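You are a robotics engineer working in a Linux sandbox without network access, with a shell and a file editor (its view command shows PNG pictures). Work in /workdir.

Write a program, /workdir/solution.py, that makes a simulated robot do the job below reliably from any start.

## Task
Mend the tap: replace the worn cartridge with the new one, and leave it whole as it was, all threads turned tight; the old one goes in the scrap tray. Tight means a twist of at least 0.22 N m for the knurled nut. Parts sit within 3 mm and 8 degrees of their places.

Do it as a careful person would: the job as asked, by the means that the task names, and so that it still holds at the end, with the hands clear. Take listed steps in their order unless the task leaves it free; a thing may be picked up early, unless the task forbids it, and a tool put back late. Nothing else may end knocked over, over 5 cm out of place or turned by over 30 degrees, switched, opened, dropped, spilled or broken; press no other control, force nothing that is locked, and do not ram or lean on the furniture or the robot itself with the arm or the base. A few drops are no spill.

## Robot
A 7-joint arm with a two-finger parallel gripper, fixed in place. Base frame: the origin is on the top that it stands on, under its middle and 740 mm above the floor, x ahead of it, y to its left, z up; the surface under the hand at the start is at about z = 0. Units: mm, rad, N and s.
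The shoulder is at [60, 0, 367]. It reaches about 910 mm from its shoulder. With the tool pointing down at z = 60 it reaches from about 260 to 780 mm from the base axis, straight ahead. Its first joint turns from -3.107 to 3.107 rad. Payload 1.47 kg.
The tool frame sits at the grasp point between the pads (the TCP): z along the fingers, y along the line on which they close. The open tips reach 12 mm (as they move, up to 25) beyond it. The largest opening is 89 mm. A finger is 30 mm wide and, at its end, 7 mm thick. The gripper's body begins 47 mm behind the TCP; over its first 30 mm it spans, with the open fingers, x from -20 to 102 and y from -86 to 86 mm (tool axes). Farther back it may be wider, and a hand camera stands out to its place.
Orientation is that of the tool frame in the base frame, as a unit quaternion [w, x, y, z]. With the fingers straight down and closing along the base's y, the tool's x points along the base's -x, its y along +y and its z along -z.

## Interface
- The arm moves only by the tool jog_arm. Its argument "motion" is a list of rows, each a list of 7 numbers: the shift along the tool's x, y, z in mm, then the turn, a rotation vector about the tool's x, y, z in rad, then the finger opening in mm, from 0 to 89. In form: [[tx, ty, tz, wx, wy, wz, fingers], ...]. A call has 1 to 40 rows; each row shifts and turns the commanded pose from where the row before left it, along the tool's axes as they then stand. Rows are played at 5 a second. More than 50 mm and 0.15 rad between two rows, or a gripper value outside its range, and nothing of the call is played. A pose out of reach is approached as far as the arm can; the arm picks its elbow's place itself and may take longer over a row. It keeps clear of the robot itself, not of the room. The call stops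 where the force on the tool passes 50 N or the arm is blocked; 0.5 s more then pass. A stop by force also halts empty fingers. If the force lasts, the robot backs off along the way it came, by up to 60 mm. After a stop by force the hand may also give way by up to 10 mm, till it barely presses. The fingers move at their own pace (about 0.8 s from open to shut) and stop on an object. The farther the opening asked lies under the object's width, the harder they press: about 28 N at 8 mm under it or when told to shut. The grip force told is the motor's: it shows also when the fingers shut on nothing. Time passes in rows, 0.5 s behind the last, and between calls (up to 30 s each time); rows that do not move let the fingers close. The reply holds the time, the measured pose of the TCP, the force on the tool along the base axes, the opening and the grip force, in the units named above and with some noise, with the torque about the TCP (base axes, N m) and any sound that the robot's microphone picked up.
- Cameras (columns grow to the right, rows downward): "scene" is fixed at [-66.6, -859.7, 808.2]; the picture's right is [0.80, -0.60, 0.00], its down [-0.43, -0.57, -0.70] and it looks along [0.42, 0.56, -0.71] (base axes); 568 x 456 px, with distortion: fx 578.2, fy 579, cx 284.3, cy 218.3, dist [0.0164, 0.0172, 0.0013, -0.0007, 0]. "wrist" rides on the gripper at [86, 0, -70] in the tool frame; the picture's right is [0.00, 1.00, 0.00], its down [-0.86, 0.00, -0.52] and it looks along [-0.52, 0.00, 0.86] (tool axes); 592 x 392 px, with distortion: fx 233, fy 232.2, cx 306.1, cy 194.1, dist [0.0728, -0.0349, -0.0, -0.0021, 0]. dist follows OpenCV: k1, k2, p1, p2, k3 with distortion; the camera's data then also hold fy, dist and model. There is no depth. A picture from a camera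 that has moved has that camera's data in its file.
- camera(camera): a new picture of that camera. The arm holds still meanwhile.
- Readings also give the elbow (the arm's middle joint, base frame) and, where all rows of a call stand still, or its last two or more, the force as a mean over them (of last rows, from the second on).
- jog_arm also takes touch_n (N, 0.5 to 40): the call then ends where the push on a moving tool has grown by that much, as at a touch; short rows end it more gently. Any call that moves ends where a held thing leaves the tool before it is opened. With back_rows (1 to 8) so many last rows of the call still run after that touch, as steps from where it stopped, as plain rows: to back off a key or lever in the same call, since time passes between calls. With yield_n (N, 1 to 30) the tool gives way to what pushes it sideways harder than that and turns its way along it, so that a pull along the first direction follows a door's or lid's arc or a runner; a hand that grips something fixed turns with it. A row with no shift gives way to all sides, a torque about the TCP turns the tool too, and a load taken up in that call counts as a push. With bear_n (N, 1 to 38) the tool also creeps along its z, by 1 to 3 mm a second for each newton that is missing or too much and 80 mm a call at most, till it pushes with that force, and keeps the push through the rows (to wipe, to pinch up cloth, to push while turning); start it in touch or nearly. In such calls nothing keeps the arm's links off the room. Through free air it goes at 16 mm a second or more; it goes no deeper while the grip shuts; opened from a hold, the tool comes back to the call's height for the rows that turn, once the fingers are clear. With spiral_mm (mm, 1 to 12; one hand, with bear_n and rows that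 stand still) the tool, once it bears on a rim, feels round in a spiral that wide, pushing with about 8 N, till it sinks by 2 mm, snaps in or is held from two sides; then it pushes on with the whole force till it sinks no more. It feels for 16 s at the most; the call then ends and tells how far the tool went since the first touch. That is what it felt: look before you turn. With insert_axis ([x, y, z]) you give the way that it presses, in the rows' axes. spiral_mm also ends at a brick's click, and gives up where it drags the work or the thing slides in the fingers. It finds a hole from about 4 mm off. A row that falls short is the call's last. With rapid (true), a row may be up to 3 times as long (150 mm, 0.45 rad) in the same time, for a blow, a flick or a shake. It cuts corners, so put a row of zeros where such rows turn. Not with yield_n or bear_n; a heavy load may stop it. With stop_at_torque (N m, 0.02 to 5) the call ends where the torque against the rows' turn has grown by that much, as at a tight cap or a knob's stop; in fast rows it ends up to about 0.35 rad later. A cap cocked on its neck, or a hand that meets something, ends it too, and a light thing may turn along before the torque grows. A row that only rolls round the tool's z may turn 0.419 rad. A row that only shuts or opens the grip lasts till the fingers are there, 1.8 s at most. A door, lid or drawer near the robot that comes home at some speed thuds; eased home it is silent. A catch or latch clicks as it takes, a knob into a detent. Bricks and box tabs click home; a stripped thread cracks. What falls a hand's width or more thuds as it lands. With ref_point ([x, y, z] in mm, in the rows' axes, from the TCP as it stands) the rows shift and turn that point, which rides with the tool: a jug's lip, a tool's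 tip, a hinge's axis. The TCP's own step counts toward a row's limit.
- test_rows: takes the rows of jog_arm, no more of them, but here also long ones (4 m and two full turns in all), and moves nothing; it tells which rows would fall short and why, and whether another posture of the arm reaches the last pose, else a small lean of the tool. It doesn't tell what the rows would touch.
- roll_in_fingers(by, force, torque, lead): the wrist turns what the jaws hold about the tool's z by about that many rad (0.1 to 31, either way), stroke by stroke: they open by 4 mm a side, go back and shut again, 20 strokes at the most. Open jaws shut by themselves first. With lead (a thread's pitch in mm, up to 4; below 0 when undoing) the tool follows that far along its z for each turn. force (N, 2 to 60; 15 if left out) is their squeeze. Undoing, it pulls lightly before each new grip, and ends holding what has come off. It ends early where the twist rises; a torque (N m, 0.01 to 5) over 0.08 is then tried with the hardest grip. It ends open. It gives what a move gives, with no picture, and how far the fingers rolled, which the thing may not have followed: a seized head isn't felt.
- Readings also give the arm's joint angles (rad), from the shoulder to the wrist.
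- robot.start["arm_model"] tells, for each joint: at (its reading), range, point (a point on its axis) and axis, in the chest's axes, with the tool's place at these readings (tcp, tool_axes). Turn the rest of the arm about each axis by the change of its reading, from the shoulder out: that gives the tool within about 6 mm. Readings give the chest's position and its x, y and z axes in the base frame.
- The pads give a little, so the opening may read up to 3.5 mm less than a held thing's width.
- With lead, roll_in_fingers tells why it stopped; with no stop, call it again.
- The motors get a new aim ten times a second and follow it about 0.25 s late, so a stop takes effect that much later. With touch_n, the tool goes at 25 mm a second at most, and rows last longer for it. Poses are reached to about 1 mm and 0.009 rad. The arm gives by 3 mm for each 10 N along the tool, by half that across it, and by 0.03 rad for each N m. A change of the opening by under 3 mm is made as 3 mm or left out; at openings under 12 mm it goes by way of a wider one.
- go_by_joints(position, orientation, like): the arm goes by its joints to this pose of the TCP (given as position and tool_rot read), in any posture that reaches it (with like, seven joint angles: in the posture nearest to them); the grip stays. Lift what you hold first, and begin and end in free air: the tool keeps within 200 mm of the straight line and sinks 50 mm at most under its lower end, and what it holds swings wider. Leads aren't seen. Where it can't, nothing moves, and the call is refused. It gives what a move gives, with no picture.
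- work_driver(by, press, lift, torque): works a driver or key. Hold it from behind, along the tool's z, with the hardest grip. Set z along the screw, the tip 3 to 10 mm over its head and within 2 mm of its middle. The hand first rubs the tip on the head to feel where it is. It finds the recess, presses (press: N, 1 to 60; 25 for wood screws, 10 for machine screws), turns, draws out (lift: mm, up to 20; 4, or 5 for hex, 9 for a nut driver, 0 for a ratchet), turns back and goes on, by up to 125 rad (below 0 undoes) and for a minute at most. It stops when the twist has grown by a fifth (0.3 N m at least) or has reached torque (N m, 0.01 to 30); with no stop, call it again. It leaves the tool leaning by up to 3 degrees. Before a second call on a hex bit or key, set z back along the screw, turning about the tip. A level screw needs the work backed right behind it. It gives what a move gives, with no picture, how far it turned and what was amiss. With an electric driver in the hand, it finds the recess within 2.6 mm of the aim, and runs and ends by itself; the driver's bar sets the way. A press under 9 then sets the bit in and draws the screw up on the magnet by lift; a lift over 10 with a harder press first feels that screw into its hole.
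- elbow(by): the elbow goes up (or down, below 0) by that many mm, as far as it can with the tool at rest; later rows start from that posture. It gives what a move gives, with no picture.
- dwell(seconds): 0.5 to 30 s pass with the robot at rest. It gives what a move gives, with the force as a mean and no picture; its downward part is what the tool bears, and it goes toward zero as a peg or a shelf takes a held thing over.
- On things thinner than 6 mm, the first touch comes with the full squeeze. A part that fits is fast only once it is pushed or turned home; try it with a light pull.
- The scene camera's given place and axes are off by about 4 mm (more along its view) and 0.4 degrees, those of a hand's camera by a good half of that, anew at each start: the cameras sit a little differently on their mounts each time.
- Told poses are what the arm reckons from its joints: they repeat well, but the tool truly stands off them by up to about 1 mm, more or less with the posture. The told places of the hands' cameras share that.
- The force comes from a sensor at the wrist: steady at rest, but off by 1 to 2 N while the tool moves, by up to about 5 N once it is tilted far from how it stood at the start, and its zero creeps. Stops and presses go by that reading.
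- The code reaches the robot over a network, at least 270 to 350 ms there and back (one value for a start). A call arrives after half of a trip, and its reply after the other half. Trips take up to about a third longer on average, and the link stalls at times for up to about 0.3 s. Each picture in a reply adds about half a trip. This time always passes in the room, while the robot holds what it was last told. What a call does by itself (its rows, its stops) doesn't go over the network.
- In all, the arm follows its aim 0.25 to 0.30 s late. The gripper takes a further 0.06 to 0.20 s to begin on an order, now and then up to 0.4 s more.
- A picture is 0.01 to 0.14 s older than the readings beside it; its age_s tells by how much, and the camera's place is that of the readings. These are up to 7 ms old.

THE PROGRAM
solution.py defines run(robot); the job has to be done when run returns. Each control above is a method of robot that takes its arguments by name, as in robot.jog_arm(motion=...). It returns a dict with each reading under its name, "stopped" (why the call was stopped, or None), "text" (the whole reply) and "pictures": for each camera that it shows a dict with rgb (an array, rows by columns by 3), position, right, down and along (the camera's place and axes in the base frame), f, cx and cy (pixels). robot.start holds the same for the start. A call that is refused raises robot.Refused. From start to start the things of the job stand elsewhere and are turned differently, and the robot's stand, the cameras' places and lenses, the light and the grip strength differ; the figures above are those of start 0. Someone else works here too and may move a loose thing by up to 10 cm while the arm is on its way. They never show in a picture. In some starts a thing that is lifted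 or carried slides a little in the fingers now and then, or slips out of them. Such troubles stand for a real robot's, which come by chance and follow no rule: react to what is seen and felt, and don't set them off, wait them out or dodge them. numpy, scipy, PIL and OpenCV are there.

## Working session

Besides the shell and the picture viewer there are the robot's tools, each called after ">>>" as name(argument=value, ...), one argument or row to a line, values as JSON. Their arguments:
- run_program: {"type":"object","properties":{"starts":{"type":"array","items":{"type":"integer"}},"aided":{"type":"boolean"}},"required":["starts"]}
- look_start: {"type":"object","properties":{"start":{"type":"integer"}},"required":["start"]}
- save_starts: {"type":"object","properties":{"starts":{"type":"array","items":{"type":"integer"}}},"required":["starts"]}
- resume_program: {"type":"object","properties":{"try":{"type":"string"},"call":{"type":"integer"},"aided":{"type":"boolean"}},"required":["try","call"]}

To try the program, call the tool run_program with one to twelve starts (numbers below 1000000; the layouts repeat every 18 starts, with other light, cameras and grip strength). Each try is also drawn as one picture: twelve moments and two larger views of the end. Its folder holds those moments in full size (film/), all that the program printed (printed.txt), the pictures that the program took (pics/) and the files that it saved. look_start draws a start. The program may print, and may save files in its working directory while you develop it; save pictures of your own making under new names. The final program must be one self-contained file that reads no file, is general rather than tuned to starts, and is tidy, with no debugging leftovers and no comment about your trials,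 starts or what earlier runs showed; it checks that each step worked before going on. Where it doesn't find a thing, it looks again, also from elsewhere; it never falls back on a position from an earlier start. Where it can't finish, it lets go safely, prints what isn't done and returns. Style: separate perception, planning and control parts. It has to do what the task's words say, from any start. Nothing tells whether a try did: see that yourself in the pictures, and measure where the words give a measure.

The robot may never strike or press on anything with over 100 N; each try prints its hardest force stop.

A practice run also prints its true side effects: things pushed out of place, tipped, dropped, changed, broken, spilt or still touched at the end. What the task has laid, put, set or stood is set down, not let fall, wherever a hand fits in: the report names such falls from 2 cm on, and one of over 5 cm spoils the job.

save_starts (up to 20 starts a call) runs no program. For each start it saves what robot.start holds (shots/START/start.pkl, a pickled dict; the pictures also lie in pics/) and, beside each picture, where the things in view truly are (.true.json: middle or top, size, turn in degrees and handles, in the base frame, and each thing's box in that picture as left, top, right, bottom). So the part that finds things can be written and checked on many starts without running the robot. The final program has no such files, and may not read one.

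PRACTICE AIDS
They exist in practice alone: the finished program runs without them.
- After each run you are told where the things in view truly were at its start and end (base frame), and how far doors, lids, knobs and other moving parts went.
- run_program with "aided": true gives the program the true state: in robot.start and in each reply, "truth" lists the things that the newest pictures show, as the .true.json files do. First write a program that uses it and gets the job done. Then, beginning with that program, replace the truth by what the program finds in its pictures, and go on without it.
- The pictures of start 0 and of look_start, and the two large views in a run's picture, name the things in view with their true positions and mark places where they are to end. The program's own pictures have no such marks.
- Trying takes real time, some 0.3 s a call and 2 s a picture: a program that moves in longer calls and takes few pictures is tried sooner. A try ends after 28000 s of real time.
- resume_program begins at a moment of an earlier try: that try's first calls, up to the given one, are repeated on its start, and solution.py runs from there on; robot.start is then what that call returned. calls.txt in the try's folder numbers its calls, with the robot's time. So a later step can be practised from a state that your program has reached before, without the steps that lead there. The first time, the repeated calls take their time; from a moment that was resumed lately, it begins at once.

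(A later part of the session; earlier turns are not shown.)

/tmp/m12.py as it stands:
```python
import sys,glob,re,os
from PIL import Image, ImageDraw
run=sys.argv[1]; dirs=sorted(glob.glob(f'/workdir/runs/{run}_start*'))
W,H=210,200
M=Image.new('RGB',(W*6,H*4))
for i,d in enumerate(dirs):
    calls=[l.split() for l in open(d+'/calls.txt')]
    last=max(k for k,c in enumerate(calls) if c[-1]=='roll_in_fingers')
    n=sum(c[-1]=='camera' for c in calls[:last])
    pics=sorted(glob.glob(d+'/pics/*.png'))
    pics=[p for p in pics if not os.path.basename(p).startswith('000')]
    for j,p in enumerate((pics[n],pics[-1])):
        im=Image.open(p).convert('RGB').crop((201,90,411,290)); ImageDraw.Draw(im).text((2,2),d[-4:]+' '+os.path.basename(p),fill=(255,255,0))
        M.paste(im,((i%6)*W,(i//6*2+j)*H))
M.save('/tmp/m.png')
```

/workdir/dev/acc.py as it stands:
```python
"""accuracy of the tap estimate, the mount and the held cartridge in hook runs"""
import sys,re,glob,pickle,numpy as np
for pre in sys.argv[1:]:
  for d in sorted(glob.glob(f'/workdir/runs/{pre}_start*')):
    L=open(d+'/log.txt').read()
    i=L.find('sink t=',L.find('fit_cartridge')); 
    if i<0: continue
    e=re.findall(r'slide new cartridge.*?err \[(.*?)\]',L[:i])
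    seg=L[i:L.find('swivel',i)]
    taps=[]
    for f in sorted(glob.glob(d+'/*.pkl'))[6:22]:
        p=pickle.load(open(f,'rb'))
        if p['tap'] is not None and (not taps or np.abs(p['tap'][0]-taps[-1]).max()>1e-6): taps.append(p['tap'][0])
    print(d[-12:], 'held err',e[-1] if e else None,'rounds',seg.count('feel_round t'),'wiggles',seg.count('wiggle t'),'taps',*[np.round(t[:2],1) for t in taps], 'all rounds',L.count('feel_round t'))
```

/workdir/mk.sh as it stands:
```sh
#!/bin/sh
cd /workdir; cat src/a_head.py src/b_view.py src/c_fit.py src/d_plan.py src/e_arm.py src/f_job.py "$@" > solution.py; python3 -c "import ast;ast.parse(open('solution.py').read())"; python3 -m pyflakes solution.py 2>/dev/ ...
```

>>> run_program(
  starts=[388,389,390,391,392,393,394,395,396,397,398,399],
  aided=true,
)

```text
start 388: the program ran to its end; ended at 1065 s after 354 calls; force stops 0; side effects: none; picture: runs/087_start388/film.png
truly, at the start (base frame, mm): new cartridge middle [433.0, 123.0, 33.0], turned 1.0 degrees; dome cover middle [442.0, -18.0, 104.0], turned -135.0 degrees; tap handle middle [423.0, 2.0, 138.0], turned -135.0 degrees; scrap top [618.0, 232.0, 4.0], turned -154.0 degrees; tap leaflet middle [761.0, 31.0, 133.0], turned -137.0 degrees; scrap tray middle [618.0, 232.0, 13.0], turned -154.0 degrees
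truly, at the end (base frame, mm): dome cover middle [442.0, -18.0, 104.0], turned -135.0 degrees; tap handle middle [423.0, 2.0, 138.0], turned -135.0 degrees; worn cartridge middle [586.0, 226.0, 37.0], turned -110.0 degrees; scrap top [618.0, 232.0, 4.0], turned -154.0 degrees; tap leaflet middle [761.0, 31.0, 133.0], turned -137.0 degrees; scrap tray middle [618.0, 232.0, 13.0], turned -154.0 degrees
Mishap: the handle slipped out of the fingers.
The tap is mended.
t 1065.0 looks 86 cpu 162

start 389: the program ran to its end; ended at 923 s after 337 calls; force stops 0; side effects: none; picture: runs/087_start389/film.png
truly, at the start (base frame, mm): new cartridge middle [578.0, -9.0, 33.0], turned 134.0 degrees; dome cover middle [583.0, 195.0, 104.0], turned -135.0 degrees; tap handle middle [564.0, 214.0, 138.0], turned -135.0 degrees; scrap top [632.0, 419.0, 4.0], turned -146.0 degrees
truly, at the end (base frame, mm): dome cover middle [583.0, 195.0, 104.0], turned -135.0 degrees; tap handle middle [564.0, 214.0, 138.0], turned -135.0 degrees; worn cartridge middle [596.0, 405.0, 37.0], turned -130.0 degrees; scrap top [632.0, 419.0, 4.0], turned -146.0 degrees; scrap tray middle [632.0, 419.0, 13.0], turned -146.0 degrees; tap leaflet middle [983.0, 259.0, 133.0], turned -144.0 degrees
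truly, parts that move: tool box lid turns from 0 (shut) to 105 (open) degrees: -0 at the start, -0 to -0 on the way, -0 at the end
Mishap: the knurled nut slipped out of the fingers.
Mishap: the knurled nut slipped out of the fingers.
Mishap: the knurled nut slipped out of the fingers.
The tap is mended.
t 923.0 looks 90 cpu 95

start 390: the program ran to its end; ended at 823 s after 267 calls; force stops 0; side effects: none; picture: runs/087_start390/film.png
truly, at the start (base frame, mm): new cartridge middle [153.0, -348.0, 33.0], turned 54.0 degrees; dome cover middle [200.0, -225.0, 104.0], turned -180.0 degrees; tap handle middle [200.0, -198.0, 138.0], turned -180.0 degrees; scrap top [511.0, -171.0, 4.0], turned 147.0 degrees; tap leaflet middle [437.0, -421.0, 133.0], turned -169.0 degrees; scrap tray middle [511.0, -171.0, 13.0], turned 147.0 degrees
truly, at the end (base frame, mm): dome cover middle [200.0, -225.0, 104.0], turned 180.0 degrees; tap handle middle [200.0, -198.0, 138.0], turned 180.0 degrees; worn cartridge middle [514.0, -170.0, 37.0], turned -64.0 degrees; scrap top [511.0, -171.0, 4.0], turned 147.0 degrees; tap leaflet middle [437.0, -421.0, 133.0], turned -169.0 degrees; scrap tray middle [511.0, -171.0, 13.0], turned 147.0 degrees
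truly, parts that move: tool box lid turns from 0 (shut) to 105 (open) degrees: -0 at the start, -0 to -0 on the way, -0 at the end
The tap is mended.
t 823.1 looks 62 cpu 91

start 391: the program ran to its end; ended at 722 s after 244 calls; force stops 0; side effects: none; picture: runs/087_start391/film.png
truly, at the start (base frame, mm): new cartridge middle [350.0, 50.0, 33.0], turned 148.0 degrees; dome cover middle [407.0, -53.0, 104.0], turned -135.0 degrees; tap handle middle [387.0, -34.0, 138.0], turned -135.0 degrees; scrap top [557.0, 192.0, 4.0], turned -121.0 degrees; tap leaflet middle [672.0, -69.0, 133.0], turned -120.0 degrees
truly, at the end (base frame, mm): dome cover middle [407.0, -53.0, 104.0], turned -135.0 degrees; tap handle middle [387.0, -34.0, 138.0], turned -134.0 degrees; worn cartridge middle [552.0, 181.0, 37.0], turned -16.0 degrees; scrap top [557.0, 192.0, 4.0], turned -121.0 degrees; tap leaflet middle [672.0, -69.0, 133.0], turned -120.0 degrees; scrap tray middle [557.0, 192.0, 13.0], turned -121.0 degrees
The tap is mended.
t 721.9 looks 57 cpu 77

start 392: the program ran to its end; ended at 794 s after 263 calls; force stops 0; side effects: none; picture: runs/087_start392/film.png
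truly, at the start (base frame, mm): new cartridge middle [278.0, -158.0, 33.0], turned 60.0 degrees; dome cover middle [442.0, -18.0, 104.0], turned -135.0 degrees; tap handle middle [423.0, 2.0, 138.0], turned -135.0 degrees; scrap top [680.0, 165.0, 4.0], turned -119.0 degrees
truly, at the end (base frame, mm): dome cover middle [442.0, -18.0, 104.0], turned -135.0 degrees; tap handle middle [423.0, 2.0, 138.0], turned -136.0 degrees; worn cartridge middle [664.0, 183.0, 37.0], turned 17.0 degrees; scrap top [680.0, 165.0, 4.0], turned -119.0 degrees; tap leaflet middle [794.0, -3.0, 133.0], turned -131.0 degrees; scrap tray middle [680.0, 165.0, 13.0], turned -119.0 degrees
truly, parts that move: tool box lid turns from 0 (shut) to 105 (open) degrees: -0 at the start, -0 to -0 on the way, -0 at the end
The tap is mended.
t 794.0 looks 64 cpu 82

start 393: the program ran to its end; ended at 846 s after 290 calls; force stops 0; side effects: none; picture: runs/087_start393/film.png
truly, at the start (base frame, mm): new cartridge middle [177.0, 298.0, 33.0], turned 72.0 degrees; dome cover middle [325.0, 500.0, 104.0], turned -90.0 degrees; tap handle middle [298.0, 500.0, 138.0], turned -90.0 degrees; scrap top [219.0, 761.0, 4.0], turned -90.0 degrees; tool box lid middle [599.0, 50.0, 167.0], turned to -0.0 degrees (shut 0.0, open 105.0)
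truly, at the end (base frame, mm): dome cover middle [325.0, 500.0, 104.0], turned -90.0 degrees; tap handle middle [298.0, 500.0, 138.0], turned -90.0 degrees; worn cartridge middle [208.0, 729.0, 37.0], turned -60.0 degrees; scrap top [219.0, 761.0, 4.0], turned -90.0 degrees; scrap tray middle [219.0, 761.0, 13.0], turned -90.0 degrees; tap leaflet middle [528.0, 814.0, 133.0], turned -74.0 degrees
truly, parts that move: tool box lid turns from 0 (shut) to 105 (open) degrees: -0 at the start, -0 to -0 on the way, -0 at the end
Mishap: the new cartridge slipped out of the fingers.
The tap is mended.
t 845.5 looks 74 cpu 86

start 394: the program ran to its end; ended at 944 s after 332 calls; force stops 0; side effects: none; picture: runs/087_start394/film.png
truly, at the start (base frame, mm): new cartridge middle [210.0, -112.0, 33.0], turned -170.0 degrees; dome cover middle [442.0, -18.0, 104.0], turned -135.0 degrees; tap handle middle [423.0, 2.0, 138.0], turned -135.0 degrees; scrap top [657.0, 234.0, 4.0], turned -133.0 degrees; tool box lid middle [318.0, -530.0, 167.0], turned to -0.0 degrees (shut 0.0, open 105.0); tool box middle [318.0, -530.0, 62.0], turned -135.0 degrees
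truly, at the end (base frame, mm): dome cover middle [442.0, -18.0, 104.0], turned -135.0 degrees; tap handle middle [423.0, 2.0, 138.0], turned -135.0 degrees; worn cartridge middle [621.0, 226.0, 37.0], turned 33.0 degrees; scrap top [657.0, 234.0, 4.0], turned -133.0 degrees; tap leaflet middle [728.0, -12.0, 133.0], turned -124.0 degrees; scrap tray middle [657.0, 234.0, 13.0], turned -133.0 degrees
truly, parts that move: tool box lid turns from 0 (shut) to 105 (open) degrees: -0 at the start, -0 to -0 on the way, -0 at the end
Mishap: the new cartridge slipped out of the fingers.
Mishap: the knurled nut slipped out of the fingers.
Mishap: the knurled nut slipped out of the fingers.
The tap is mended.
t 943.4 looks 85 cpu 98

start 395: the program ran to its end; ended at 860 s after 294 calls; force stops 0; side effects: none; picture: runs/087_start395/film.png
truly, at the start (base frame, mm): new cartridge middle [267.0, -130.0, 33.0], turned -71.0 degrees; dome cover middle [407.0, 88.0, 104.0], turned -135.0 degrees; tap handle middle [387.0, 108.0, 138.0], turned -135.0 degrees; scrap top [534.0, 368.0, 4.0], turned -140.0 degrees; scrap tray middle [534.0, 368.0, 13.0], turned -140.0 degrees
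truly, at the end (base frame, mm): dome cover middle [407.0, 88.0, 104.0], turned -131.0 degrees; tap handle middle [387.0, 108.0, 138.0], turned -135.0 degrees; worn cartridge middle [534.0, 370.0, 37.0], turned -138.0 degrees; scrap top [534.0, 368.0, 4.0], turned -140.0 degrees; tap leaflet middle [742.0, 127.0, 133.0], turned -133.0 degrees; scrap tray middle [534.0, 368.0, 13.0], turned -140.0 degrees
truly, parts that move: tool box lid turns from 0 (shut) to 105 (open) degrees: -0 at the start, -0 to -0 on the way, -0 at the end
Mishap: the new cartridge slipped out of the fingers.
Mishap: the handle slipped out of the fingers.
The tap is mended.
t 860.0 looks 77 cpu 94

start 396: the program ran to its end; ended at 793 s after 280 calls; force stops 0; side effects: none; picture: runs/087_start396/film.png
truly, at the start (base frame, mm): new cartridge middle [476.0, -621.0, 33.0], turned 119.0 degrees; dome cover middle [325.0, -500.0, 104.0], turned -90.0 degrees; tap handle middle [298.0, -500.0, 138.0], turned -90.0 degrees; scrap top [282.0, -183.0, 4.0], turned -122.0 degrees; scrap tray middle [282.0, -183.0, 13.0], turned -122.0 degrees
truly, at the end (base frame, mm): dome cover middle [325.0, -500.0, 104.0], turned -90.0 degrees; tap handle middle [298.0, -500.0, 138.0], turned -91.0 degrees; worn cartridge middle [289.0, -171.0, 37.0], turned -94.0 degrees; scrap top [282.0, -183.0, 4.0], turned -122.0 degrees; scrap tray middle [282.0, -183.0, 13.0], turned -122.0 degrees; tap leaflet middle [532.0, -188.0, 133.0], turned -88.0 degrees
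truly, parts that move: tool box lid turns from 0 (shut) to 105 (open) degrees: -0 at the start, -0 to -0 on the way, -0 at the end
The tap is mended.
t 793.1 looks 65 cpu 81

start 397: the program ran to its end; ended at 816 s after 269 calls; force stops 0; side effects: none; picture: runs/087_start397/film.png
truly, at the start (base frame, mm): new cartridge middle [47.0, -221.0, 33.0], turned -10.0 degrees; dome cover middle [200.0, -325.0, 104.0], turned 180.0 degrees; tap handle middle [200.0, -298.0, 138.0], turned 180.0 degrees; scrap top [375.0, -216.0, 4.0], turned 146.0 degrees; tap leaflet middle [293.0, -514.0, 133.0], turned -177.0 degrees
truly, at the end (base frame, mm): dome cover middle [200.0, -325.0, 104.0], turned -178.0 degrees; tap handle middle [200.0, -298.0, 138.0], turned -180.0 degrees; worn cartridge middle [370.0, -209.0, 37.0], turned 178.0 degrees; scrap top [375.0, -216.0, 4.0], turned 146.0 degrees; tap leaflet middle [293.0, -514.0, 133.0], turned -177.0 degrees; scrap tray middle [375.0, -216.0, 13.0], turned 146.0 degrees
truly, parts that move: tool box lid turns from 0 (shut) to 105 (open) degrees: -0 at the start, -0 to -0 on the way, -0 at the end
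The tap is mended.
t 815.8 looks 62 cpu 88

start 398: the program ran to its end; ended at 786 s after 270 calls; force stops 0; side effects: none; picture: runs/087_start398/film.png
truly, at the start (base frame, mm): new cartridge middle [366.0, 421.0, 33.0], turned -74.0 degrees; dome cover middle [442.0, 265.0, 104.0], turned -135.0 degrees; tap handle middle [423.0, 285.0, 138.0], turned -135.0 degrees; scrap top [560.0, 487.0, 4.0], turned -163.0 degrees; tap leaflet middle [649.0, 236.0, 133.0], turned -131.0 degrees
truly, at the end (base frame, mm): dome cover middle [442.0, 265.0, 104.0], turned -135.0 degrees; tap handle middle [422.0, 284.0, 138.0], turned -134.0 degrees; worn cartridge middle [558.0, 497.0, 37.0], turned -150.0 degrees; scrap top [560.0, 487.0, 4.0], turned -163.0 degrees; tap leaflet middle [649.0, 236.0, 133.0], turned -131.0 degrees; scrap tray middle [560.0, 487.0, 13.0], turned -163.0 degrees
Mishap: the knurled nut slipped out of the fingers.
The tap is mended.
t 785.4 looks 65 cpu 81

start 399: the program ran to its end; ended at 785 s after 264 calls; force stops 0; side effects: none; picture: runs/087_start399/film.png
truly, at the start (base frame, mm): new cartridge middle [480.0, -446.0, 33.0], turned -35.0 degrees; dome cover middle [400.0, -325.0, 104.0], turned 180.0 degrees; tap handle middle [400.0, -298.0, 138.0], turned 180.0 degrees; scrap top [640.0, -244.0, 4.0], turned -151.0 degrees; scrap tray middle [640.0, -244.0, 13.0], turned -151.0 degrees
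truly, at the end (base frame, mm): dome cover middle [400.0, -325.0, 104.0], turned 177.0 degrees; tap handle middle [400.0, -299.0, 138.0], turned 179.0 degrees; worn cartridge middle [664.0, -227.0, 37.0], turned -173.0 degrees; scrap top [640.0, -244.0, 4.0], turned -151.0 degrees; scrap tray middle [640.0, -244.0, 13.0], turned -151.0 degrees; tap leaflet middle [628.0, -606.0, 133.0], turned -179.0 degrees
The tap is mended.
t 784.8 looks 63 cpu 83
```

>>> run_program(
  starts=[400,401,402,403,404,405,406,407,408,409,410,411],
  aided=true,
)

```text
start 400: the program ran to its end; ended at 795 s after 272 calls; force stops 0; side effects: none; picture: runs/088_start400/film.png
truly, at the start (base frame, mm): new cartridge middle [272.0, 160.0, 33.0], turned -128.0 degrees; dome cover middle [407.0, 18.0, 104.0], turned -135.0 degrees; tap handle middle [387.0, 37.0, 138.0], turned -135.0 degrees; scrap top [496.0, 285.0, 4.0], turned -172.0 degrees
truly, at the end (base frame, mm): dome cover middle [407.0, 18.0, 104.0], turned -135.0 degrees; tap handle middle [387.0, 37.0, 138.0], turned -134.0 degrees; worn cartridge middle [499.0, 292.0, 37.0], turned -135.0 degrees; scrap top [496.0, 285.0, 4.0], turned -172.0 degrees; scrap tray middle [496.0, 285.0, 13.0], turned -172.0 degrees; tap leaflet middle [736.0, 105.0, 133.0], turned -123.0 degrees
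The tap is mended.
t 794.4 looks 63 cpu 77

start 401: the program ran to its end; ended at 779 s after 258 calls; force stops 0; side effects: none; picture: runs/088_start401/film.png
truly, at the start (base frame, mm): new cartridge middle [117.0, -524.0, 33.0], turned 123.0 degrees; dome cover middle [325.0, -500.0, 104.0], turned -90.0 degrees; tap handle middle [298.0, -500.0, 138.0], turned -90.0 degrees; scrap top [286.0, -171.0, 4.0], turned -87.0 degrees
truly, at the end (base frame, mm): dome cover middle [325.0, -500.0, 104.0], turned -90.0 degrees; tap handle middle [298.0, -500.0, 138.0], turned -90.0 degrees; worn cartridge middle [284.0, -171.0, 37.0], turned -90.0 degrees; scrap top [286.0, -171.0, 4.0], turned -87.0 degrees; tap leaflet middle [550.0, -388.0, 133.0], turned -74.0 degrees; scrap tray middle [286.0, -171.0, 13.0], turned -87.0 degrees
The tap is mended.
t 779.1 looks 63 cpu 77

start 402: the program ran to its end; ended at 860 s after 296 calls; force stops 0; side effects: none; picture: runs/088_start402/film.png
truly, at the start (base frame, mm): new cartridge middle [405.0, -6.0, 33.0], turned -123.0 degrees; dome cover middle [325.0, 200.0, 104.0], turned -90.0 degrees; tap handle middle [298.0, 200.0, 138.0], turned -90.0 degrees; scrap top [290.0, 452.0, 4.0], turned -51.0 degrees; tap leaflet middle [486.0, 315.0, 133.0], turned -89.0 degrees; scrap tray middle [290.0, 452.0, 13.0], turned -51.0 degrees
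truly, at the end (base frame, mm): dome cover middle [325.0, 200.0, 104.0], turned -90.0 degrees; tap handle middle [298.0, 200.0, 138.0], turned -91.0 degrees; worn cartridge middle [274.0, 452.0, 37.0], turned -86.0 degrees; scrap top [290.0, 452.0, 4.0], turned -51.0 degrees; tap leaflet middle [486.0, 315.0, 133.0], turned -89.0 degrees; scrap tray middle [290.0, 452.0, 13.0], turned -51.0 degrees
truly, parts that move: tool box lid turns from 0 (shut) to 105 (open) degrees: -0 at the start, -0 to -0 on the way, -0 at the end
The tap is mended.
t 859.5 looks 69 cpu 84

start 403: the program ran to its end; ended at 801 s after 272 calls; force stops 0; side effects: none; picture: runs/088_start403/film.png
truly, at the start (base frame, mm): new cartridge middle [425.0, 54.0, 33.0], turned 172.0 degrees; dome cover middle [442.0, -18.0, 104.0], turned -135.0 degrees; tap handle middle [423.0, 2.0, 138.0], turned -135.0 degrees; scrap top [545.0, 247.0, 4.0], turned -134.0 degrees; scrap tray middle [545.0, 247.0, 13.0], turned -134.0 degrees
truly, at the end (base frame, mm): dome cover middle [442.0, -18.0, 104.0], turned -135.0 degrees; tap handle middle [423.0, 2.0, 138.0], turned -135.0 degrees; worn cartridge middle [526.0, 236.0, 37.0], turned -123.0 degrees; scrap top [545.0, 247.0, 4.0], turned -134.0 degrees; tap leaflet middle [749.0, 41.0, 133.0], turned -137.0 degrees; scrap tray middle [545.0, 247.0, 13.0], turned -134.0 degrees
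The tap is mended.
t 800.7 looks 64 cpu 75

start 404: the program ran to its end; ended at 840 s after 292 calls; force stops 0; side effects: none; picture: runs/088_start404/film.png
truly, at the start (base frame, mm): new cartridge middle [706.0, 92.0, 33.0], turned -73.0 degrees; dome cover middle [550.0, 275.0, 104.0], turned 0.0 degrees; tap handle middle [550.0, 248.0, 138.0], turned 0.0 degrees; scrap top [297.0, 328.0, 4.0], turned 9.0 degrees
truly, at the end (base frame, mm): dome cover middle [550.0, 275.0, 104.0], turned -5.0 degrees; tap handle middle [550.0, 248.0, 138.0], turned -1.0 degrees; worn cartridge middle [279.0, 332.0, 37.0], turned -121.0 degrees; scrap top [297.0, 328.0, 4.0], turned 9.0 degrees; tap leaflet middle [404.0, 532.0, 133.0], turned 2.0 degrees; scrap tray middle [297.0, 328.0, 13.0], turned 9.0 degrees
Mishap: the knurled nut slipped out of the fingers.
Mishap: the new cartridge slipped out of the fingers.
The tap is mended.
t 840.2 looks 68 cpu 88

start 405: the program ran to its end; ended at 1049 s after 354 calls; force stops 0; side effects: none; picture: runs/088_start405/film.png
truly, at the start (base frame, mm): new cartridge middle [377.0, -91.0, 33.0], turned -75.0 degrees; dome cover middle [301.0, -18.0, 104.0], turned -135.0 degrees; tap handle middle [281.0, 2.0, 138.0], turned -135.0 degrees; scrap top [382.0, 246.0, 4.0], turned -147.0 degrees; scrap tray middle [382.0, 246.0, 13.0], turned -147.0 degrees; tap leaflet middle [636.0, 108.0, 133.0], turned -130.0 degrees
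truly, at the end (base frame, mm): dome cover middle [301.0, -18.0, 104.0], turned -135.0 degrees; tap handle middle [281.0, 2.0, 138.0], turned -135.0 degrees; worn cartridge middle [379.0, 246.0, 37.0], turned -130.0 degrees; scrap top [382.0, 246.0, 4.0], turned -147.0 degrees; scrap tray middle [382.0, 246.0, 13.0], turned -147.0 degrees; tap leaflet middle [636.0, 108.0, 133.0], turned -130.0 degrees
truly, parts that move: tool box lid turns from 0 (shut) to 105 (open) degrees: -0 at the start, -0 to -0 on the way, -0 at the end
Mishap: the handle slipped out of the fingers.
The tap is mended.
t 1048.8 looks 77 cpu 120

start 406: the program ran to its end; ended at 748 s after 248 calls; force stops 0; side effects: none; picture: runs/088_start406/film.png
truly, at the start (base frame, mm): new cartridge middle [433.0, 123.0, 33.0], turned 1.0 degrees; dome cover middle [442.0, -18.0, 104.0], turned -135.0 degrees; tap handle middle [423.0, 2.0, 138.0], turned -135.0 degrees; scrap top [618.0, 232.0, 4.0], turned -154.0 degrees; scrap tray middle [618.0, 232.0, 13.0], turned -154.0 degrees
truly, at the end (base frame, mm): dome cover middle [442.0, -18.0, 104.0], turned -135.0 degrees; tap handle middle [423.0, 2.0, 138.0], turned -136.0 degrees; worn cartridge middle [629.0, 223.0, 37.0], turned -21.0 degrees; scrap top [618.0, 232.0, 4.0], turned -154.0 degrees; tap leaflet middle [761.0, 31.0, 133.0], turned -137.0 degrees; scrap tray middle [618.0, 232.0, 13.0], turned -154.0 degrees
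truly, parts that move: tool box lid turns from 0 (shut) to 105 (open) degrees: -0 at the start, -0 to -0 on the way, -0 at the end
The tap is mended.
t 747.6 looks 58 cpu 76

start 407: the program ran to its end; ended at 725 s after 268 calls; force stops 0; side effects: none; picture: runs/088_start407/film.png
truly, at the start (base frame, mm): new cartridge middle [578.0, -9.0, 33.0], turned 134.0 degrees; dome cover middle [583.0, 194.0, 104.0], turned -135.0 degrees; tap handle middle [564.0, 214.0, 138.0], turned -135.0 degrees; scrap top [632.0, 419.0, 4.0], turned -146.0 degrees
truly, at the end (base frame, mm): dome cover middle [583.0, 194.0, 104.0], turned -135.0 degrees; tap handle middle [564.0, 214.0, 138.0], turned -135.0 degrees; worn cartridge middle [603.0, 402.0, 37.0], turned -116.0 degrees; scrap top [632.0, 419.0, 4.0], turned -146.0 degrees; scrap tray middle [632.0, 419.0, 13.0], turned -146.0 degrees; tap leaflet middle [983.0, 259.0, 133.0], turned -144.0 degrees
truly, parts that move: tool box lid turns from 0 (shut) to 105 (open) degrees: -0 at the start, -0 to -0 on the way, -0 at the end
The tap is mended.
t 725.0 looks 64 cpu 67

start 408: the program ran to its end; ended at 758 s after 256 calls; force stops 0; side effects: none; picture: runs/088_start408/film.png
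truly, at the start (base frame, mm): new cartridge middle [153.0, -348.0, 33.0], turned 54.0 degrees; dome cover middle [200.0, -225.0, 104.0], turned -180.0 degrees; tap handle middle [200.0, -198.0, 138.0], turned -180.0 degrees; scrap top [511.0, -171.0, 4.0], turned 147.0 degrees; tap leaflet middle [437.0, -421.0, 133.0], turned -169.0 degrees
truly, at the end (base frame, mm): dome cover middle [200.0, -225.0, 104.0], turned 176.0 degrees; tap handle middle [200.0, -198.0, 138.0], turned 179.0 degrees; worn cartridge middle [509.0, -171.0, 37.0], turned -64.0 degrees; scrap top [511.0, -171.0, 4.0], turned 147.0 degrees; tap leaflet middle [437.0, -421.0, 133.0], turned -169.0 degrees; scrap tray middle [511.0, -171.0, 13.0], turned 147.0 degrees
truly, parts that move: tool box lid turns from 0 (shut) to 105 (open) degrees: -0 at the start, -0 to -0 on the way, -0 at the end
The tap is mended.
t 758.1 looks 58 cpu 74

start 409: the program ran to its end; ended at 734 s after 247 calls; force stops 0; side effects: none; picture: runs/088_start409/film.png
truly, at the start (base frame, mm): new cartridge middle [350.0, 50.0, 33.0], turned 148.0 degrees; dome cover middle [407.0, -53.0, 104.0], turned -135.0 degrees; tap handle middle [387.0, -34.0, 138.0], turned -135.0 degrees; scrap top [557.0, 192.0, 4.0], turned -121.0 degrees; tap leaflet middle [672.0, -69.0, 133.0], turned -120.0 degrees; scrap tray middle [557.0, 192.0, 13.0], turned -121.0 degrees
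truly, at the end (base frame, mm): dome cover middle [407.0, -53.0, 104.0], turned -136.0 degrees; tap handle middle [388.0, -33.0, 138.0], turned -136.0 degrees; worn cartridge middle [546.0, 176.0, 37.0], turned -21.0 degrees; scrap top [557.0, 192.0, 4.0], turned -121.0 degrees; tap leaflet middle [672.0, -69.0, 133.0], turned -120.0 degrees; scrap tray middle [557.0, 192.0, 13.0], turned -121.0 degrees
The tap is mended.
t 733.3 looks 62 cpu 71

start 410: the program ran to its end; ended at 750 s after 244 calls; force stops 0; side effects: none; picture: runs/088_start410/film.png
truly, at the start (base frame, mm): new cartridge middle [278.0, -158.0, 33.0], turned 60.0 degrees; dome cover middle [442.0, -18.0, 104.0], turned -135.0 degrees; tap handle middle [423.0, 2.0, 138.0], turned -135.0 degrees; scrap top [680.0, 165.0, 4.0], turned -119.0 degrees; tool box lid middle [318.0, -530.0, 167.0], turned to -0.0 degrees (shut 0.0, open 105.0); tool box middle [318.0, -530.0, 62.0], turned -135.0 degrees
truly, at the end (base frame, mm): dome cover middle [442.0, -18.0, 104.0], turned -135.0 degrees; tap handle middle [423.0, 2.0, 138.0], turned -135.0 degrees; worn cartridge middle [670.0, 167.0, 37.0], turned 16.0 degrees; scrap top [680.0, 165.0, 4.0], turned -119.0 degrees; tap leaflet middle [794.0, -3.0, 133.0], turned -131.0 degrees; scrap tray middle [680.0, 165.0, 13.0], turned -119.0 degrees
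truly, parts that move: tool box lid turns from 0 (shut) to 105 (open) degrees: -0 at the start, -0 to -0 on the way, -0 at the end
The tap is mended.
t 749.4 looks 58 cpu 68

start 411: the program ran to its end; ended at 707 s after 242 calls; force stops 0; side effects: none; picture: runs/088_start411/film.png
truly, at the start (base frame, mm): new cartridge middle [177.0, 298.0, 33.0], turned 72.0 degrees; dome cover middle [325.0, 500.0, 104.0], turned -90.0 degrees; tap handle middle [298.0, 500.0, 138.0], turned -90.0 degrees; scrap top [219.0, 761.0, 4.0], turned -90.0 degrees; tool box lid middle [599.0, 50.0, 167.0], turned to -0.0 degrees (shut 0.0, open 105.0)
truly, at the end (base frame, mm): dome cover middle [325.0, 500.0, 104.0], turned -91.0 degrees; tap handle middle [298.0, 500.0, 138.0], turned -89.0 degrees; worn cartridge middle [215.0, 732.0, 37.0], turned -90.0 degrees; scrap top [219.0, 761.0, 4.0], turned -90.0 degrees; scrap tray middle [219.0, 761.0, 13.0], turned -90.0 degrees; tap leaflet middle [528.0, 814.0, 133.0], turned -74.0 degrees
truly, parts that move: tool box lid turns from 0 (shut) to 105 (open) degrees: -0 at the start, -0 to -0 on the way, -0 at the end
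The tap is mended.
t 706.4 looks 58 cpu 62
```

```bash
cd /workdir; cat dev/hook.py | sed -n 1,96p | grep -n "truth" | head; grep -n -B1 -A3 "rose to the torque" runs/088_start411/log.txt | cut -c1-260 | tail -12; for d in runs/087_start* runs/088_start*; do echo -n "$(grep -c 'rose to the torque' $d/log.txt) "; done; echo; python3 dev/acc.py 088 2>&1 | tail -15 | cut -c1-200
```

```text
8:_S = dict(n=0, truth={}, t=0, depth=0, calls=0, job=None)
11:    t = _S['truth'].get(_NAMES.get(part.name, part.name))
34:    _S['truth'] = {t['name']: t for t in rep.get('truth') or []}
37:    d.update(hand=(self.pose.p, self.pose.R), camera=(v.camera.p, v.camera.R), truth=rep.get('truth'), gap=self.gap, holding=self.holding and self.holding.name,
62:    r = _body0(views, part, point); t = _S['truth'].get(_NAMES.get(part.name, part.name))
66:    r = _str0(*a); t = _S['truth'].get(_NAMES.get(a[1].name, a[1].name)); _p('  ' * _S['depth'] + '| #%d strays' % _S['n'], r[:4, :2].round().tolist(), 'TRUE', t and t['centre']); return r
193-        -> [324.5 499.3  96.7] y120 p0 r-1.0
194:    | stop: the twist at the wrist rose to the torque asked for [325.1 499.8 119.7] [-0.5 -0.1  0.5] 68.4
195-    height_on_tap t=575 knurled nut
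196-      | #40 fit knurled nut sup 0.30 moved [-0.  -0.  -0.4] tilt 0.0 err [-0.7 -0.3 -0.4] -108deg tilt 0
197-      -> np.float64(-0.3782293160887207
1 1 1 1 1 1 1 1 1 1 1 1 1 1 1 1 1 1 1 1 1 1 1 1 
088_start400 held err -0.3 -0.4  0.3 rounds 0 wiggles 0 taps [406.5  17.6] [406.7  17.8] [406.7  17.8] all rounds 0
088_start401 held err -0.6  0.   0.2 rounds 0 wiggles 0 taps [ 325.1 -499.5] [ 325.1 -499.4] [ 325.1 -499.4] all rounds 0
088_start402 held err 0.6 0.3 0.6 rounds 0 wiggles 0 taps [324.8 200. ] [324.8 200.2] [324.6 200.2] all rounds 0
088_start403 held err -1.5  0.9 -1.3 rounds 0 wiggles 0 taps [441.2 -17.8] [441.6 -17.5] [440.9 -16.8] all rounds 0
088_start404 held err -0.7  0.3 -1.1 rounds 0 wiggles 0 taps [549.2 275. ] [549.4 275. ] [549.4 275.3] all rounds 0
088_start405 held err -1.4 -0.3 -0.6 rounds 0 wiggles 0 taps [300.6 -17.5] [300.2 -17.9] [300.3 -18. ] all rounds 0
088_start406 held err -0.4  0.7 -0.1 rounds 0 wiggles 0 taps [442.5 -17.9] [442.5 -17.8] [442.2 -17.4] all rounds 0
088_start407 held err -0.2  0.4  0.1 rounds 0 wiggles 0 taps [583.2 194.5] [583.2 194.6] [583.  194.8] all rounds 0
088_start408 held err -0.2 -0.2 -0.2 rounds 0 wiggles 0 taps [ 199.4 -225.1] [ 199.7 -225.1] [ 199.7 -225.2] all rounds 0
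088_start409 held err  0.3 -0.4 -0.1 rounds 0 wiggles 0 taps [407.1 -52.6] [407.3 -52.4] [407.3 -52.4] all rounds 0
088_start410 held err -0.4  0.3  0.6 rounds 0 wiggles 0 taps [441.5 -17.6] [441.6 -17.5] [441.6 -17.5] all rounds 0
088_start411 held err  0.7 -0.1  0.5 rounds 0 wiggles 0 taps [324.5 499.6] [324.5 499.3] [324.7 499.3] all rounds 0
```

```bash
cd /workdir; ./mk.sh; cmp solution.py dev/clean_086.py && echo same; cmp solution.py runs/086_start1013/solution.py && echo same_as_run; awk 'length>120' solution.py | wc -l; grep -n "#" solution.py | grep -viE "^[0-9]+:\s*# [=-]{5}" | cut -c1-150 | head -70
```

```text
same
same_as_run
0
20:# The things of the job
24:BOARD_HALF = np.array([44.6, 139.6])    # along and across the lever
26:SPOUT_YAW = np.radians(120)             # from the lever
31:NUT_TORQUE = 0.33                       # N m; tight is 0.22 or more
32:DOT_OFFSET, DOT_HEIGHT = 6.0, 28.2      # the blue and the red dot on the handle
33:SOCKET_HALF = 5.0                       # the square hole in its foot
34:LEVER = np.array([[24.0, 0.0, 20.2], [74.0, 0.0, 28.5]])      # the middle line of its lever
36:WAIST = 17.0                            # how far from its foot a fallen part is taken
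37:LEANING = 0.25                          # a part that is tilted by more has fallen over
38:JAMMED = 0.15                           # a cartridge that is tilted by more sticks in the tap's mouth
44:    radius: float       # of its foot
46:    width: float        # where the fingers take it
47:    opening: float      # of the fingers before they take it
48:    hold: float         # height of the TCP over its foot when it is held
49:    home: float         # height of its foot on the whole tap
50:    entry: float        # height of its foot where it first meets the tap
51:    rest: float         # height of its foot when it is put on, but not yet pressed or screwed home
52:    steady: float       # let go with no more tilt than this, it settles on its foot
53:    profile: tuple      # radii and heights of the corners of its round body, anticlockwise
128:# Perception
273:# An outline is a line on a thing across which one colour channel falls off, going outward.
276:ANY = "any"     # in place of a channel: the colour changes in some way
285:    either_way: bool = False    # the channel may also rise
489:# How far a part may be from where it is thought to be: shifts and turns in the hand's axes.
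747:# Planning
753:EASY_REACH = (290.0, 630.0)             # between these distances from its axis the arm moves freely
754:CAMERA_AT = np.array([86.0, 0.0, 70.0])     # in the hand's frame
756:PITCHES = (-1.05, 0.52)                 # between these the hand and its camera clear the table
757:SLANTS = np.array([0.52, 0.3, 0.0, -0.3, -0.55, -0.8, -1.0])    # the pitches that are tried
758:CARRY_HEIGHT = 42.0                     # of a carried part over the table
759:PLAY = 15.0                             # by how much the fingers stand wider than a fallen part
760:PUSHES = np.arange(0, 71, 10)           # how far a part that is boxed in may be pushed
761:DETOUR = 35.0                           # the cost of a hold that leaves a fallen part no more upright
762:TRESPASS = 25.0                         # the hand goes no deeper into room that was not seen empty
763:TALL = 280.0                            # what is taller may stand out of the map of the room
764:MARGIN = 30.0                           # a hand that is farther from everything counts as clear
829:    OVERHANG = 10       # layers in which a thing may stand out over empty cells
1014:    if part is HANDLE and abs(place.R[2, 1]) > 0.7:     # on its side: one finger passes the lever by the hub's foot
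1032:        self.places = {}        # of the parts that are not in the hand
1033:        self.lost = None        # the part that is being looked for; it may be perched on the tap
1034:        self.strangers = []     # blocks for unknown things that were felt
1035:        self.hindered = []      # hand poses that something was in the way of
1208:        again = rest != 0 and part is not WORN      # it will still lie, and needs room to be stood up from there
1315:# Control
1318:FLIP = np.array([1.0, -1.0, -1.0])      # between the hand's axes and the robot's tool axes
1320:GIVE = 0.35                             # of the arm and the fingers together, in mm per N
1321:SQUEEZE = 7.5                           # by how much the fingers are told to close beyond a part's width
1526:# The job
1529:SURE, FAINT = 0.55, 0.35    # support from which a part counts as seen: anywhere, and where it is expected
1530:DISTINCT, PLAUSIBLE = 0.33, 0.28    # clearness of a find that ends a search, and of the best one that a search accepts
1531:CLEAR = 155.0               # a part whose foot is this high passes over the cartridge's stem
1533:ALOFT = ((370, 420), (470, 400))    # radii and heights of the hand; at the second the upper arm can stand upright
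1534:# The shifts of the hand that are tried where a part lands on a rim.
1536:# The hand's place and yaw over the board for the first views.
1545:        self.held = None            # pose of the held part in the hand
1546:        self.gripped = None         # the same as a free fit told it when the part was gripped
1934:            if trouble.part is WORN and self.plan.off_axis(hand) < 10:      # it has most likely slid back in
2029:        if part is NEW:         # its lug has play in the slot, and the handle will point as it does
2078:            if support >= FAINT * (0.5 if part is NUT else 1):      # the cartridge hides half of the nut
2160:            except Exception as error:      # whatever went wrong, the hand has to let go safely
```

>>> run_program(
  starts=[1025,1026,1027,1028,1029,1030,1031,1032,1033,1034,1035,1036],
)

```text
start 1025: the program ran to its end; ended at 846 s after 276 calls; force stops 0; side effects: none; picture: runs/089_start1025/film.png
truly, at the start (base frame, mm): new cartridge middle [267.0, -130.0, 33.0], turned -71.0 degrees; dome cover middle [407.0, 88.0, 104.0], turned -135.0 degrees; tap handle middle [387.0, 108.0, 138.0], turned -135.0 degrees; scrap top [534.0, 368.0, 4.0], turned -140.0 degrees; scrap tray middle [534.0, 368.0, 13.0], turned -140.0 degrees
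truly, at the end (base frame, mm): dome cover middle [407.0, 88.0, 104.0], turned -135.0 degrees; tap handle middle [387.0, 108.0, 138.0], turned -134.0 degrees; worn cartridge middle [520.0, 335.0, 37.0], turned 131.0 degrees; scrap top [534.0, 368.0, 4.0], turned -140.0 degrees; tap leaflet middle [742.0, 127.0, 133.0], turned -133.0 degrees; scrap tray middle [534.0, 368.0, 13.0], turned -140.0 degrees
truly, parts that move: tool box lid turns from 0 (shut) to 105 (open) degrees: -0 at the start, -0 to -0 on the way, -0 at the end
The tap is mended.

start 1026: the program ran to its end; ended at 809 s after 277 calls; force stops 0; side effects: none; picture: runs/089_start1026/film.png
truly, at the start (base frame, mm): new cartridge middle [476.0, -621.0, 33.0], turned 119.0 degrees; dome cover middle [325.0, -500.0, 104.0], turned -90.0 degrees; tap handle middle [298.0, -500.0, 138.0], turned -90.0 degrees; scrap top [282.0, -183.0, 4.0], turned -122.0 degrees; tap leaflet middle [532.0, -188.0, 133.0], turned -88.0 degrees; scrap tray middle [282.0, -183.0, 13.0], turned -122.0 degrees
truly, at the end (base frame, mm): dome cover middle [325.0, -500.0, 104.0], turned -90.0 degrees; tap handle middle [298.0, -500.0, 138.0], turned -90.0 degrees; worn cartridge middle [279.0, -196.0, 37.0], turned -94.0 degrees; scrap top [282.0, -183.0, 4.0], turned -122.0 degrees; scrap tray middle [282.0, -183.0, 13.0], turned -122.0 degrees; tap leaflet middle [532.0, -188.0, 133.0], turned -88.0 degrees
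truly, parts that move: tool box lid turns from 0 (shut) to 105 (open) degrees: -0 at the start, -0 to -0 on the way, -0 at the end
The tap is mended.

start 1027: the program ran to its end; ended at 740 s after 250 calls; force stops 0; side effects: none; picture: runs/089_start1027/film.png
truly, at the start (base frame, mm): new cartridge middle [47.0, -221.0, 33.0], turned -10.0 degrees; dome cover middle [200.0, -325.0, 104.0], turned 180.0 degrees; tap handle middle [200.0, -298.0, 138.0], turned 180.0 degrees; scrap top [375.0, -216.0, 4.0], turned 146.0 degrees; tool box lid middle [-250.0, -599.0, 167.0], turned to -0.0 degrees (shut 0.0, open 105.0); tap leaflet middle [293.0, -514.0, 133.0], turned -177.0 degrees
truly, at the end (base frame, mm): dome cover middle [200.0, -325.0, 104.0], turned 180.0 degrees; tap handle middle [200.0, -298.0, 138.0], turned 180.0 degrees; worn cartridge middle [374.0, -221.0, 37.0], turned -33.0 degrees; scrap top [375.0, -216.0, 4.0], turned 146.0 degrees; tap leaflet middle [293.0, -514.0, 133.0], turned -177.0 degrees; scrap tray middle [375.0, -216.0, 13.0], turned 146.0 degrees
truly, parts that move: tool box lid turns from 0 (shut) to 105 (open) degrees: -0 at the start, -0 to -0 on the way, -0 at the end
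The tap is mended.

start 1028: the program ran to its end; ended at 749 s after 250 calls; force stops 0; side effects: none; picture: runs/089_start1028/film.png
truly, at the start (base frame, mm): new cartridge middle [366.0, 421.0, 33.0], turned -74.0 degrees; dome cover middle [442.0, 265.0, 104.0], turned -135.0 degrees; tap handle middle [423.0, 285.0, 138.0], turned -135.0 degrees; scrap top [560.0, 487.0, 4.0], turned -163.0 degrees
truly, at the end (base frame, mm): dome cover middle [442.0, 265.0, 104.0], turned -135.0 degrees; tap handle middle [423.0, 285.0, 138.0], turned -136.0 degrees; worn cartridge middle [560.0, 491.0, 37.0], turned -136.0 degrees; scrap top [560.0, 487.0, 4.0], turned -163.0 degrees; tap leaflet middle [649.0, 236.0, 133.0], turned -131.0 degrees; scrap tray middle [560.0, 487.0, 13.0], turned -163.0 degrees
Mishap: the handle slipped out of the fingers.
The tap is mended.

start 1029: the program ran to its end; ended at 774 s after 270 calls; force stops 0; side effects: none; picture: runs/089_start1029/film.png
truly, at the start (base frame, mm): new cartridge middle [480.0, -446.0, 33.0], turned -35.0 degrees; dome cover middle [400.0, -325.0, 104.0], turned 180.0 degrees; tap handle middle [400.0, -298.0, 138.0], turned 180.0 degrees; scrap top [640.0, -244.0, 4.0], turned -151.0 degrees
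truly, at the end (base frame, mm): dome cover middle [400.0, -325.0, 104.0], turned 179.0 degrees; tap handle middle [399.0, -298.0, 138.0], turned -178.0 degrees; worn cartridge middle [664.0, -229.0, 37.0], turned -173.0 degrees; scrap top [640.0, -244.0, 4.0], turned -151.0 degrees; scrap tray middle [640.0, -244.0, 13.0], turned -151.0 degrees; tap leaflet middle [628.0, -606.0, 133.0], turned -179.0 degrees
Mishap: the knurled nut slipped out of the fingers.
The tap is mended.

start 1030: the program ran to its end; ended at 1914 s after 598 calls; force stops 0; side effects: none; picture: runs/089_start1030/film.png
truly, at the start (base frame, mm): new cartridge middle [272.0, 160.0, 33.0], turned -128.0 degrees; dome cover middle [407.0, 18.0, 104.0], turned -135.0 degrees; tap handle middle [387.0, 37.0, 138.0], turned -135.0 degrees; scrap top [496.0, 285.0, 4.0], turned -172.0 degrees
truly, at the end (base frame, mm): dome cover middle [407.0, 18.0, 104.0], turned 91.0 degrees; tap handle middle [387.0, 37.0, 138.0], turned -134.0 degrees; worn cartridge middle [489.0, 285.0, 37.0], turned -131.0 degrees; scrap top [496.0, 285.0, 4.0], turned -172.0 degrees; scrap tray middle [496.0, 285.0, 13.0], turned -172.0 degrees; tap leaflet middle [736.0, 105.0, 133.0], turned -123.0 degrees
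truly, parts that move: tool box lid turns from 0 (shut) to 105 (open) degrees: -0 at the start, -0 to -0 on the way, -0 at the end
Mishap: the dome cover slipped out of the fingers.
Mishap: the dome cover slipped out of the fingers.
Mishap: the dome cover was not where the fingers reached for it.
The tap is mended.

start 1031: the program ran to its end; ended at 717 s after 235 calls; force stops 0; side effects: none; picture: runs/089_start1031/film.png
truly, at the start (base frame, mm): new cartridge middle [117.0, -524.0, 33.0], turned 123.0 degrees; dome cover middle [325.0, -500.0, 104.0], turned -90.0 degrees; tap handle middle [298.0, -500.0, 138.0], turned -90.0 degrees; scrap top [286.0, -171.0, 4.0], turned -87.0 degrees
truly, at the end (base frame, mm): dome cover middle [325.0, -500.0, 104.0], turned -90.0 degrees; tap handle middle [298.0, -500.0, 138.0], turned -90.0 degrees; worn cartridge middle [279.0, -146.0, 37.0], turned -90.0 degrees; scrap top [286.0, -171.0, 4.0], turned -87.0 degrees; tap leaflet middle [550.0, -388.0, 133.0], turned -74.0 degrees; scrap tray middle [286.0, -171.0, 13.0], turned -87.0 degrees
The tap is mended.

start 1032: the program ran to its end; ended at 787 s after 270 calls; force stops 0; side effects: none; picture: runs/089_start1032/film.png
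truly, at the start (base frame, mm): new cartridge middle [405.0, -6.0, 33.0], turned -123.0 degrees; dome cover middle [325.0, 200.0, 104.0], turned -90.0 degrees; tap handle middle [298.0, 200.0, 138.0], turned -90.0 degrees; scrap top [290.0, 452.0, 4.0], turned -51.0 degrees; tap leaflet middle [486.0, 315.0, 133.0], turned -89.0 degrees; scrap tray middle [290.0, 452.0, 13.0], turned -51.0 degrees
truly, at the end (base frame, mm): dome cover middle [325.0, 200.0, 104.0], turned -90.0 degrees; tap handle middle [298.0, 200.0, 138.0], turned -90.0 degrees; worn cartridge middle [277.0, 462.0, 37.0], turned -108.0 degrees; scrap top [290.0, 452.0, 4.0], turned -51.0 degrees; tap leaflet middle [486.0, 315.0, 133.0], turned -89.0 degrees; scrap tray middle [290.0, 452.0, 13.0], turned -51.0 degrees
truly, parts that move: tool box lid turns from 0 (shut) to 105 (open) degrees: -0 at the start, -0 to -0 on the way, -0 at the end
The tap is mended.

start 1033: the program ran to its end; ended at 799 s after 261 calls; force stops 0; side effects: none; picture: runs/089_start1033/film.png
truly, at the start (base frame, mm): new cartridge middle [425.0, 54.0, 33.0], turned 172.0 degrees; dome cover middle [442.0, -18.0, 104.0], turned -135.0 degrees; tap handle middle [423.0, 2.0, 138.0], turned -135.0 degrees; scrap top [545.0, 247.0, 4.0], turned -134.0 degrees; tap leaflet middle [749.0, 41.0, 133.0], turned -137.0 degrees; scrap tray middle [545.0, 247.0, 13.0], turned -134.0 degrees
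truly, at the end (base frame, mm): dome cover middle [442.0, -18.0, 104.0], turned -136.0 degrees; tap handle middle [423.0, 2.0, 138.0], turned -135.0 degrees; worn cartridge middle [550.0, 257.0, 37.0], turned -158.0 degrees; scrap top [545.0, 247.0, 4.0], turned -134.0 degrees; tap leaflet middle [749.0, 41.0, 133.0], turned -137.0 degrees; scrap tray middle [545.0, 247.0, 13.0], turned -134.0 degrees
Mishap: the handle slipped out of the fingers.
The tap is mended.

start 1034: the program ran to its end; ended at 742 s after 244 calls; force stops 0; side effects: none; picture: runs/089_start1034/film.png
truly, at the start (base frame, mm): new cartridge middle [706.0, 92.0, 33.0], turned -73.0 degrees; dome cover middle [550.0, 275.0, 104.0], turned 0.0 degrees; tap handle middle [550.0, 248.0, 138.0], turned 0.0 degrees; scrap top [297.0, 328.0, 4.0], turned 9.0 degrees
truly, at the end (base frame, mm): dome cover middle [550.0, 275.0, 104.0], turned 0.0 degrees; tap handle middle [550.0, 248.0, 138.0], turned -1.0 degrees; worn cartridge middle [294.0, 317.0, 37.0], turned -120.0 degrees; scrap top [297.0, 328.0, 4.0], turned 9.0 degrees; tap leaflet middle [404.0, 532.0, 133.0], turned 2.0 degrees; scrap tray middle [297.0, 328.0, 13.0], turned 9.0 degrees
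The tap is mended.

start 1035: the program ran to its end; ended at 775 s after 264 calls; force stops 0; side effects: none; picture: runs/089_start1035/film.png
truly, at the start (base frame, mm): new cartridge middle [377.0, -91.0, 33.0], turned -75.0 degrees; dome cover middle [301.0, -18.0, 104.0], turned -135.0 degrees; tap handle middle [281.0, 2.0, 138.0], turned -135.0 degrees; scrap top [382.0, 246.0, 4.0], turned -147.0 degrees; tool box lid middle [176.0, -530.0, 167.0], turned to -0.0 degrees (shut 0.0, open 105.0); tool box middle [177.0, -530.0, 62.0], turned -135.0 degrees
truly, at the end (base frame, mm): dome cover middle [301.0, -18.0, 104.0], turned -135.0 degrees; tap handle middle [281.0, 2.0, 138.0], turned -135.0 degrees; worn cartridge middle [370.0, 241.0, 37.0], turned -128.0 degrees; scrap top [382.0, 246.0, 4.0], turned -147.0 degrees; scrap tray middle [382.0, 246.0, 13.0], turned -147.0 degrees; tap leaflet middle [636.0, 108.0, 133.0], turned -130.0 degrees
truly, parts that move: tool box lid turns from 0 (shut) to 105 (open) degrees: -0 at the start, -0 to -0 on the way, -0 at the end
The tap is mended.

start 1036: the program ran to its end; ended at 727 s after 251 calls; force stops 0; side effects: none; picture: runs/089_start1036/film.png
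truly, at the start (base frame, mm): new cartridge middle [433.0, 123.0, 33.0], turned 1.0 degrees; dome cover middle [442.0, -18.0, 104.0], turned -135.0 degrees; tap handle middle [423.0, 2.0, 138.0], turned -135.0 degrees; scrap top [618.0, 232.0, 4.0], turned -154.0 degrees; scrap tray middle [618.0, 232.0, 13.0], turned -154.0 degrees
truly, at the end (base frame, mm): dome cover middle [442.0, -18.0, 104.0], turned -135.0 degrees; tap handle middle [423.0, 2.0, 138.0], turned -135.0 degrees; worn cartridge middle [624.0, 236.0, 37.0], turned -109.0 degrees; scrap top [618.0, 232.0, 4.0], turned -154.0 degrees; tap leaflet middle [761.0, 31.0, 133.0], turned -137.0 degrees; scrap tray middle [618.0, 232.0, 13.0], turned -154.0 degrees
truly, parts that move: tool box lid turns from 0 (shut) to 105 (open) degrees: -0 at the start, -0 to -0 on the way, -0 at the end
The tap is mended.
```

```bash
cd /workdir; cmp solution.py dev/clean_086.py && cmp solution.py runs/089_start1030/solution.py && echo same; python3 /tmp/m12.py 089; cat runs/089_start1030/printed.txt; cat runs/08[69]_start*/printed.txt | sort | uniq -c; grep -l slipped runs/08[69]_start*/printed.txt | wc -l
```

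```text
same
Mishap: the dome cover slipped out of the fingers.
Mishap: the dome cover slipped out of the fingers.
Mishap: the dome cover was not where the fingers reached for it.
The tap is mended.
      2 Mishap: the dome cover slipped out of the fingers.
      2 Mishap: the dome cover was not where the fingers reached for it.
      5 Mishap: the handle slipped out of the fingers.
      1 Mishap: the handle was not reached.
      3 Mishap: the knurled nut slipped out of the fingers.
     24 The tap is mended.
7
```

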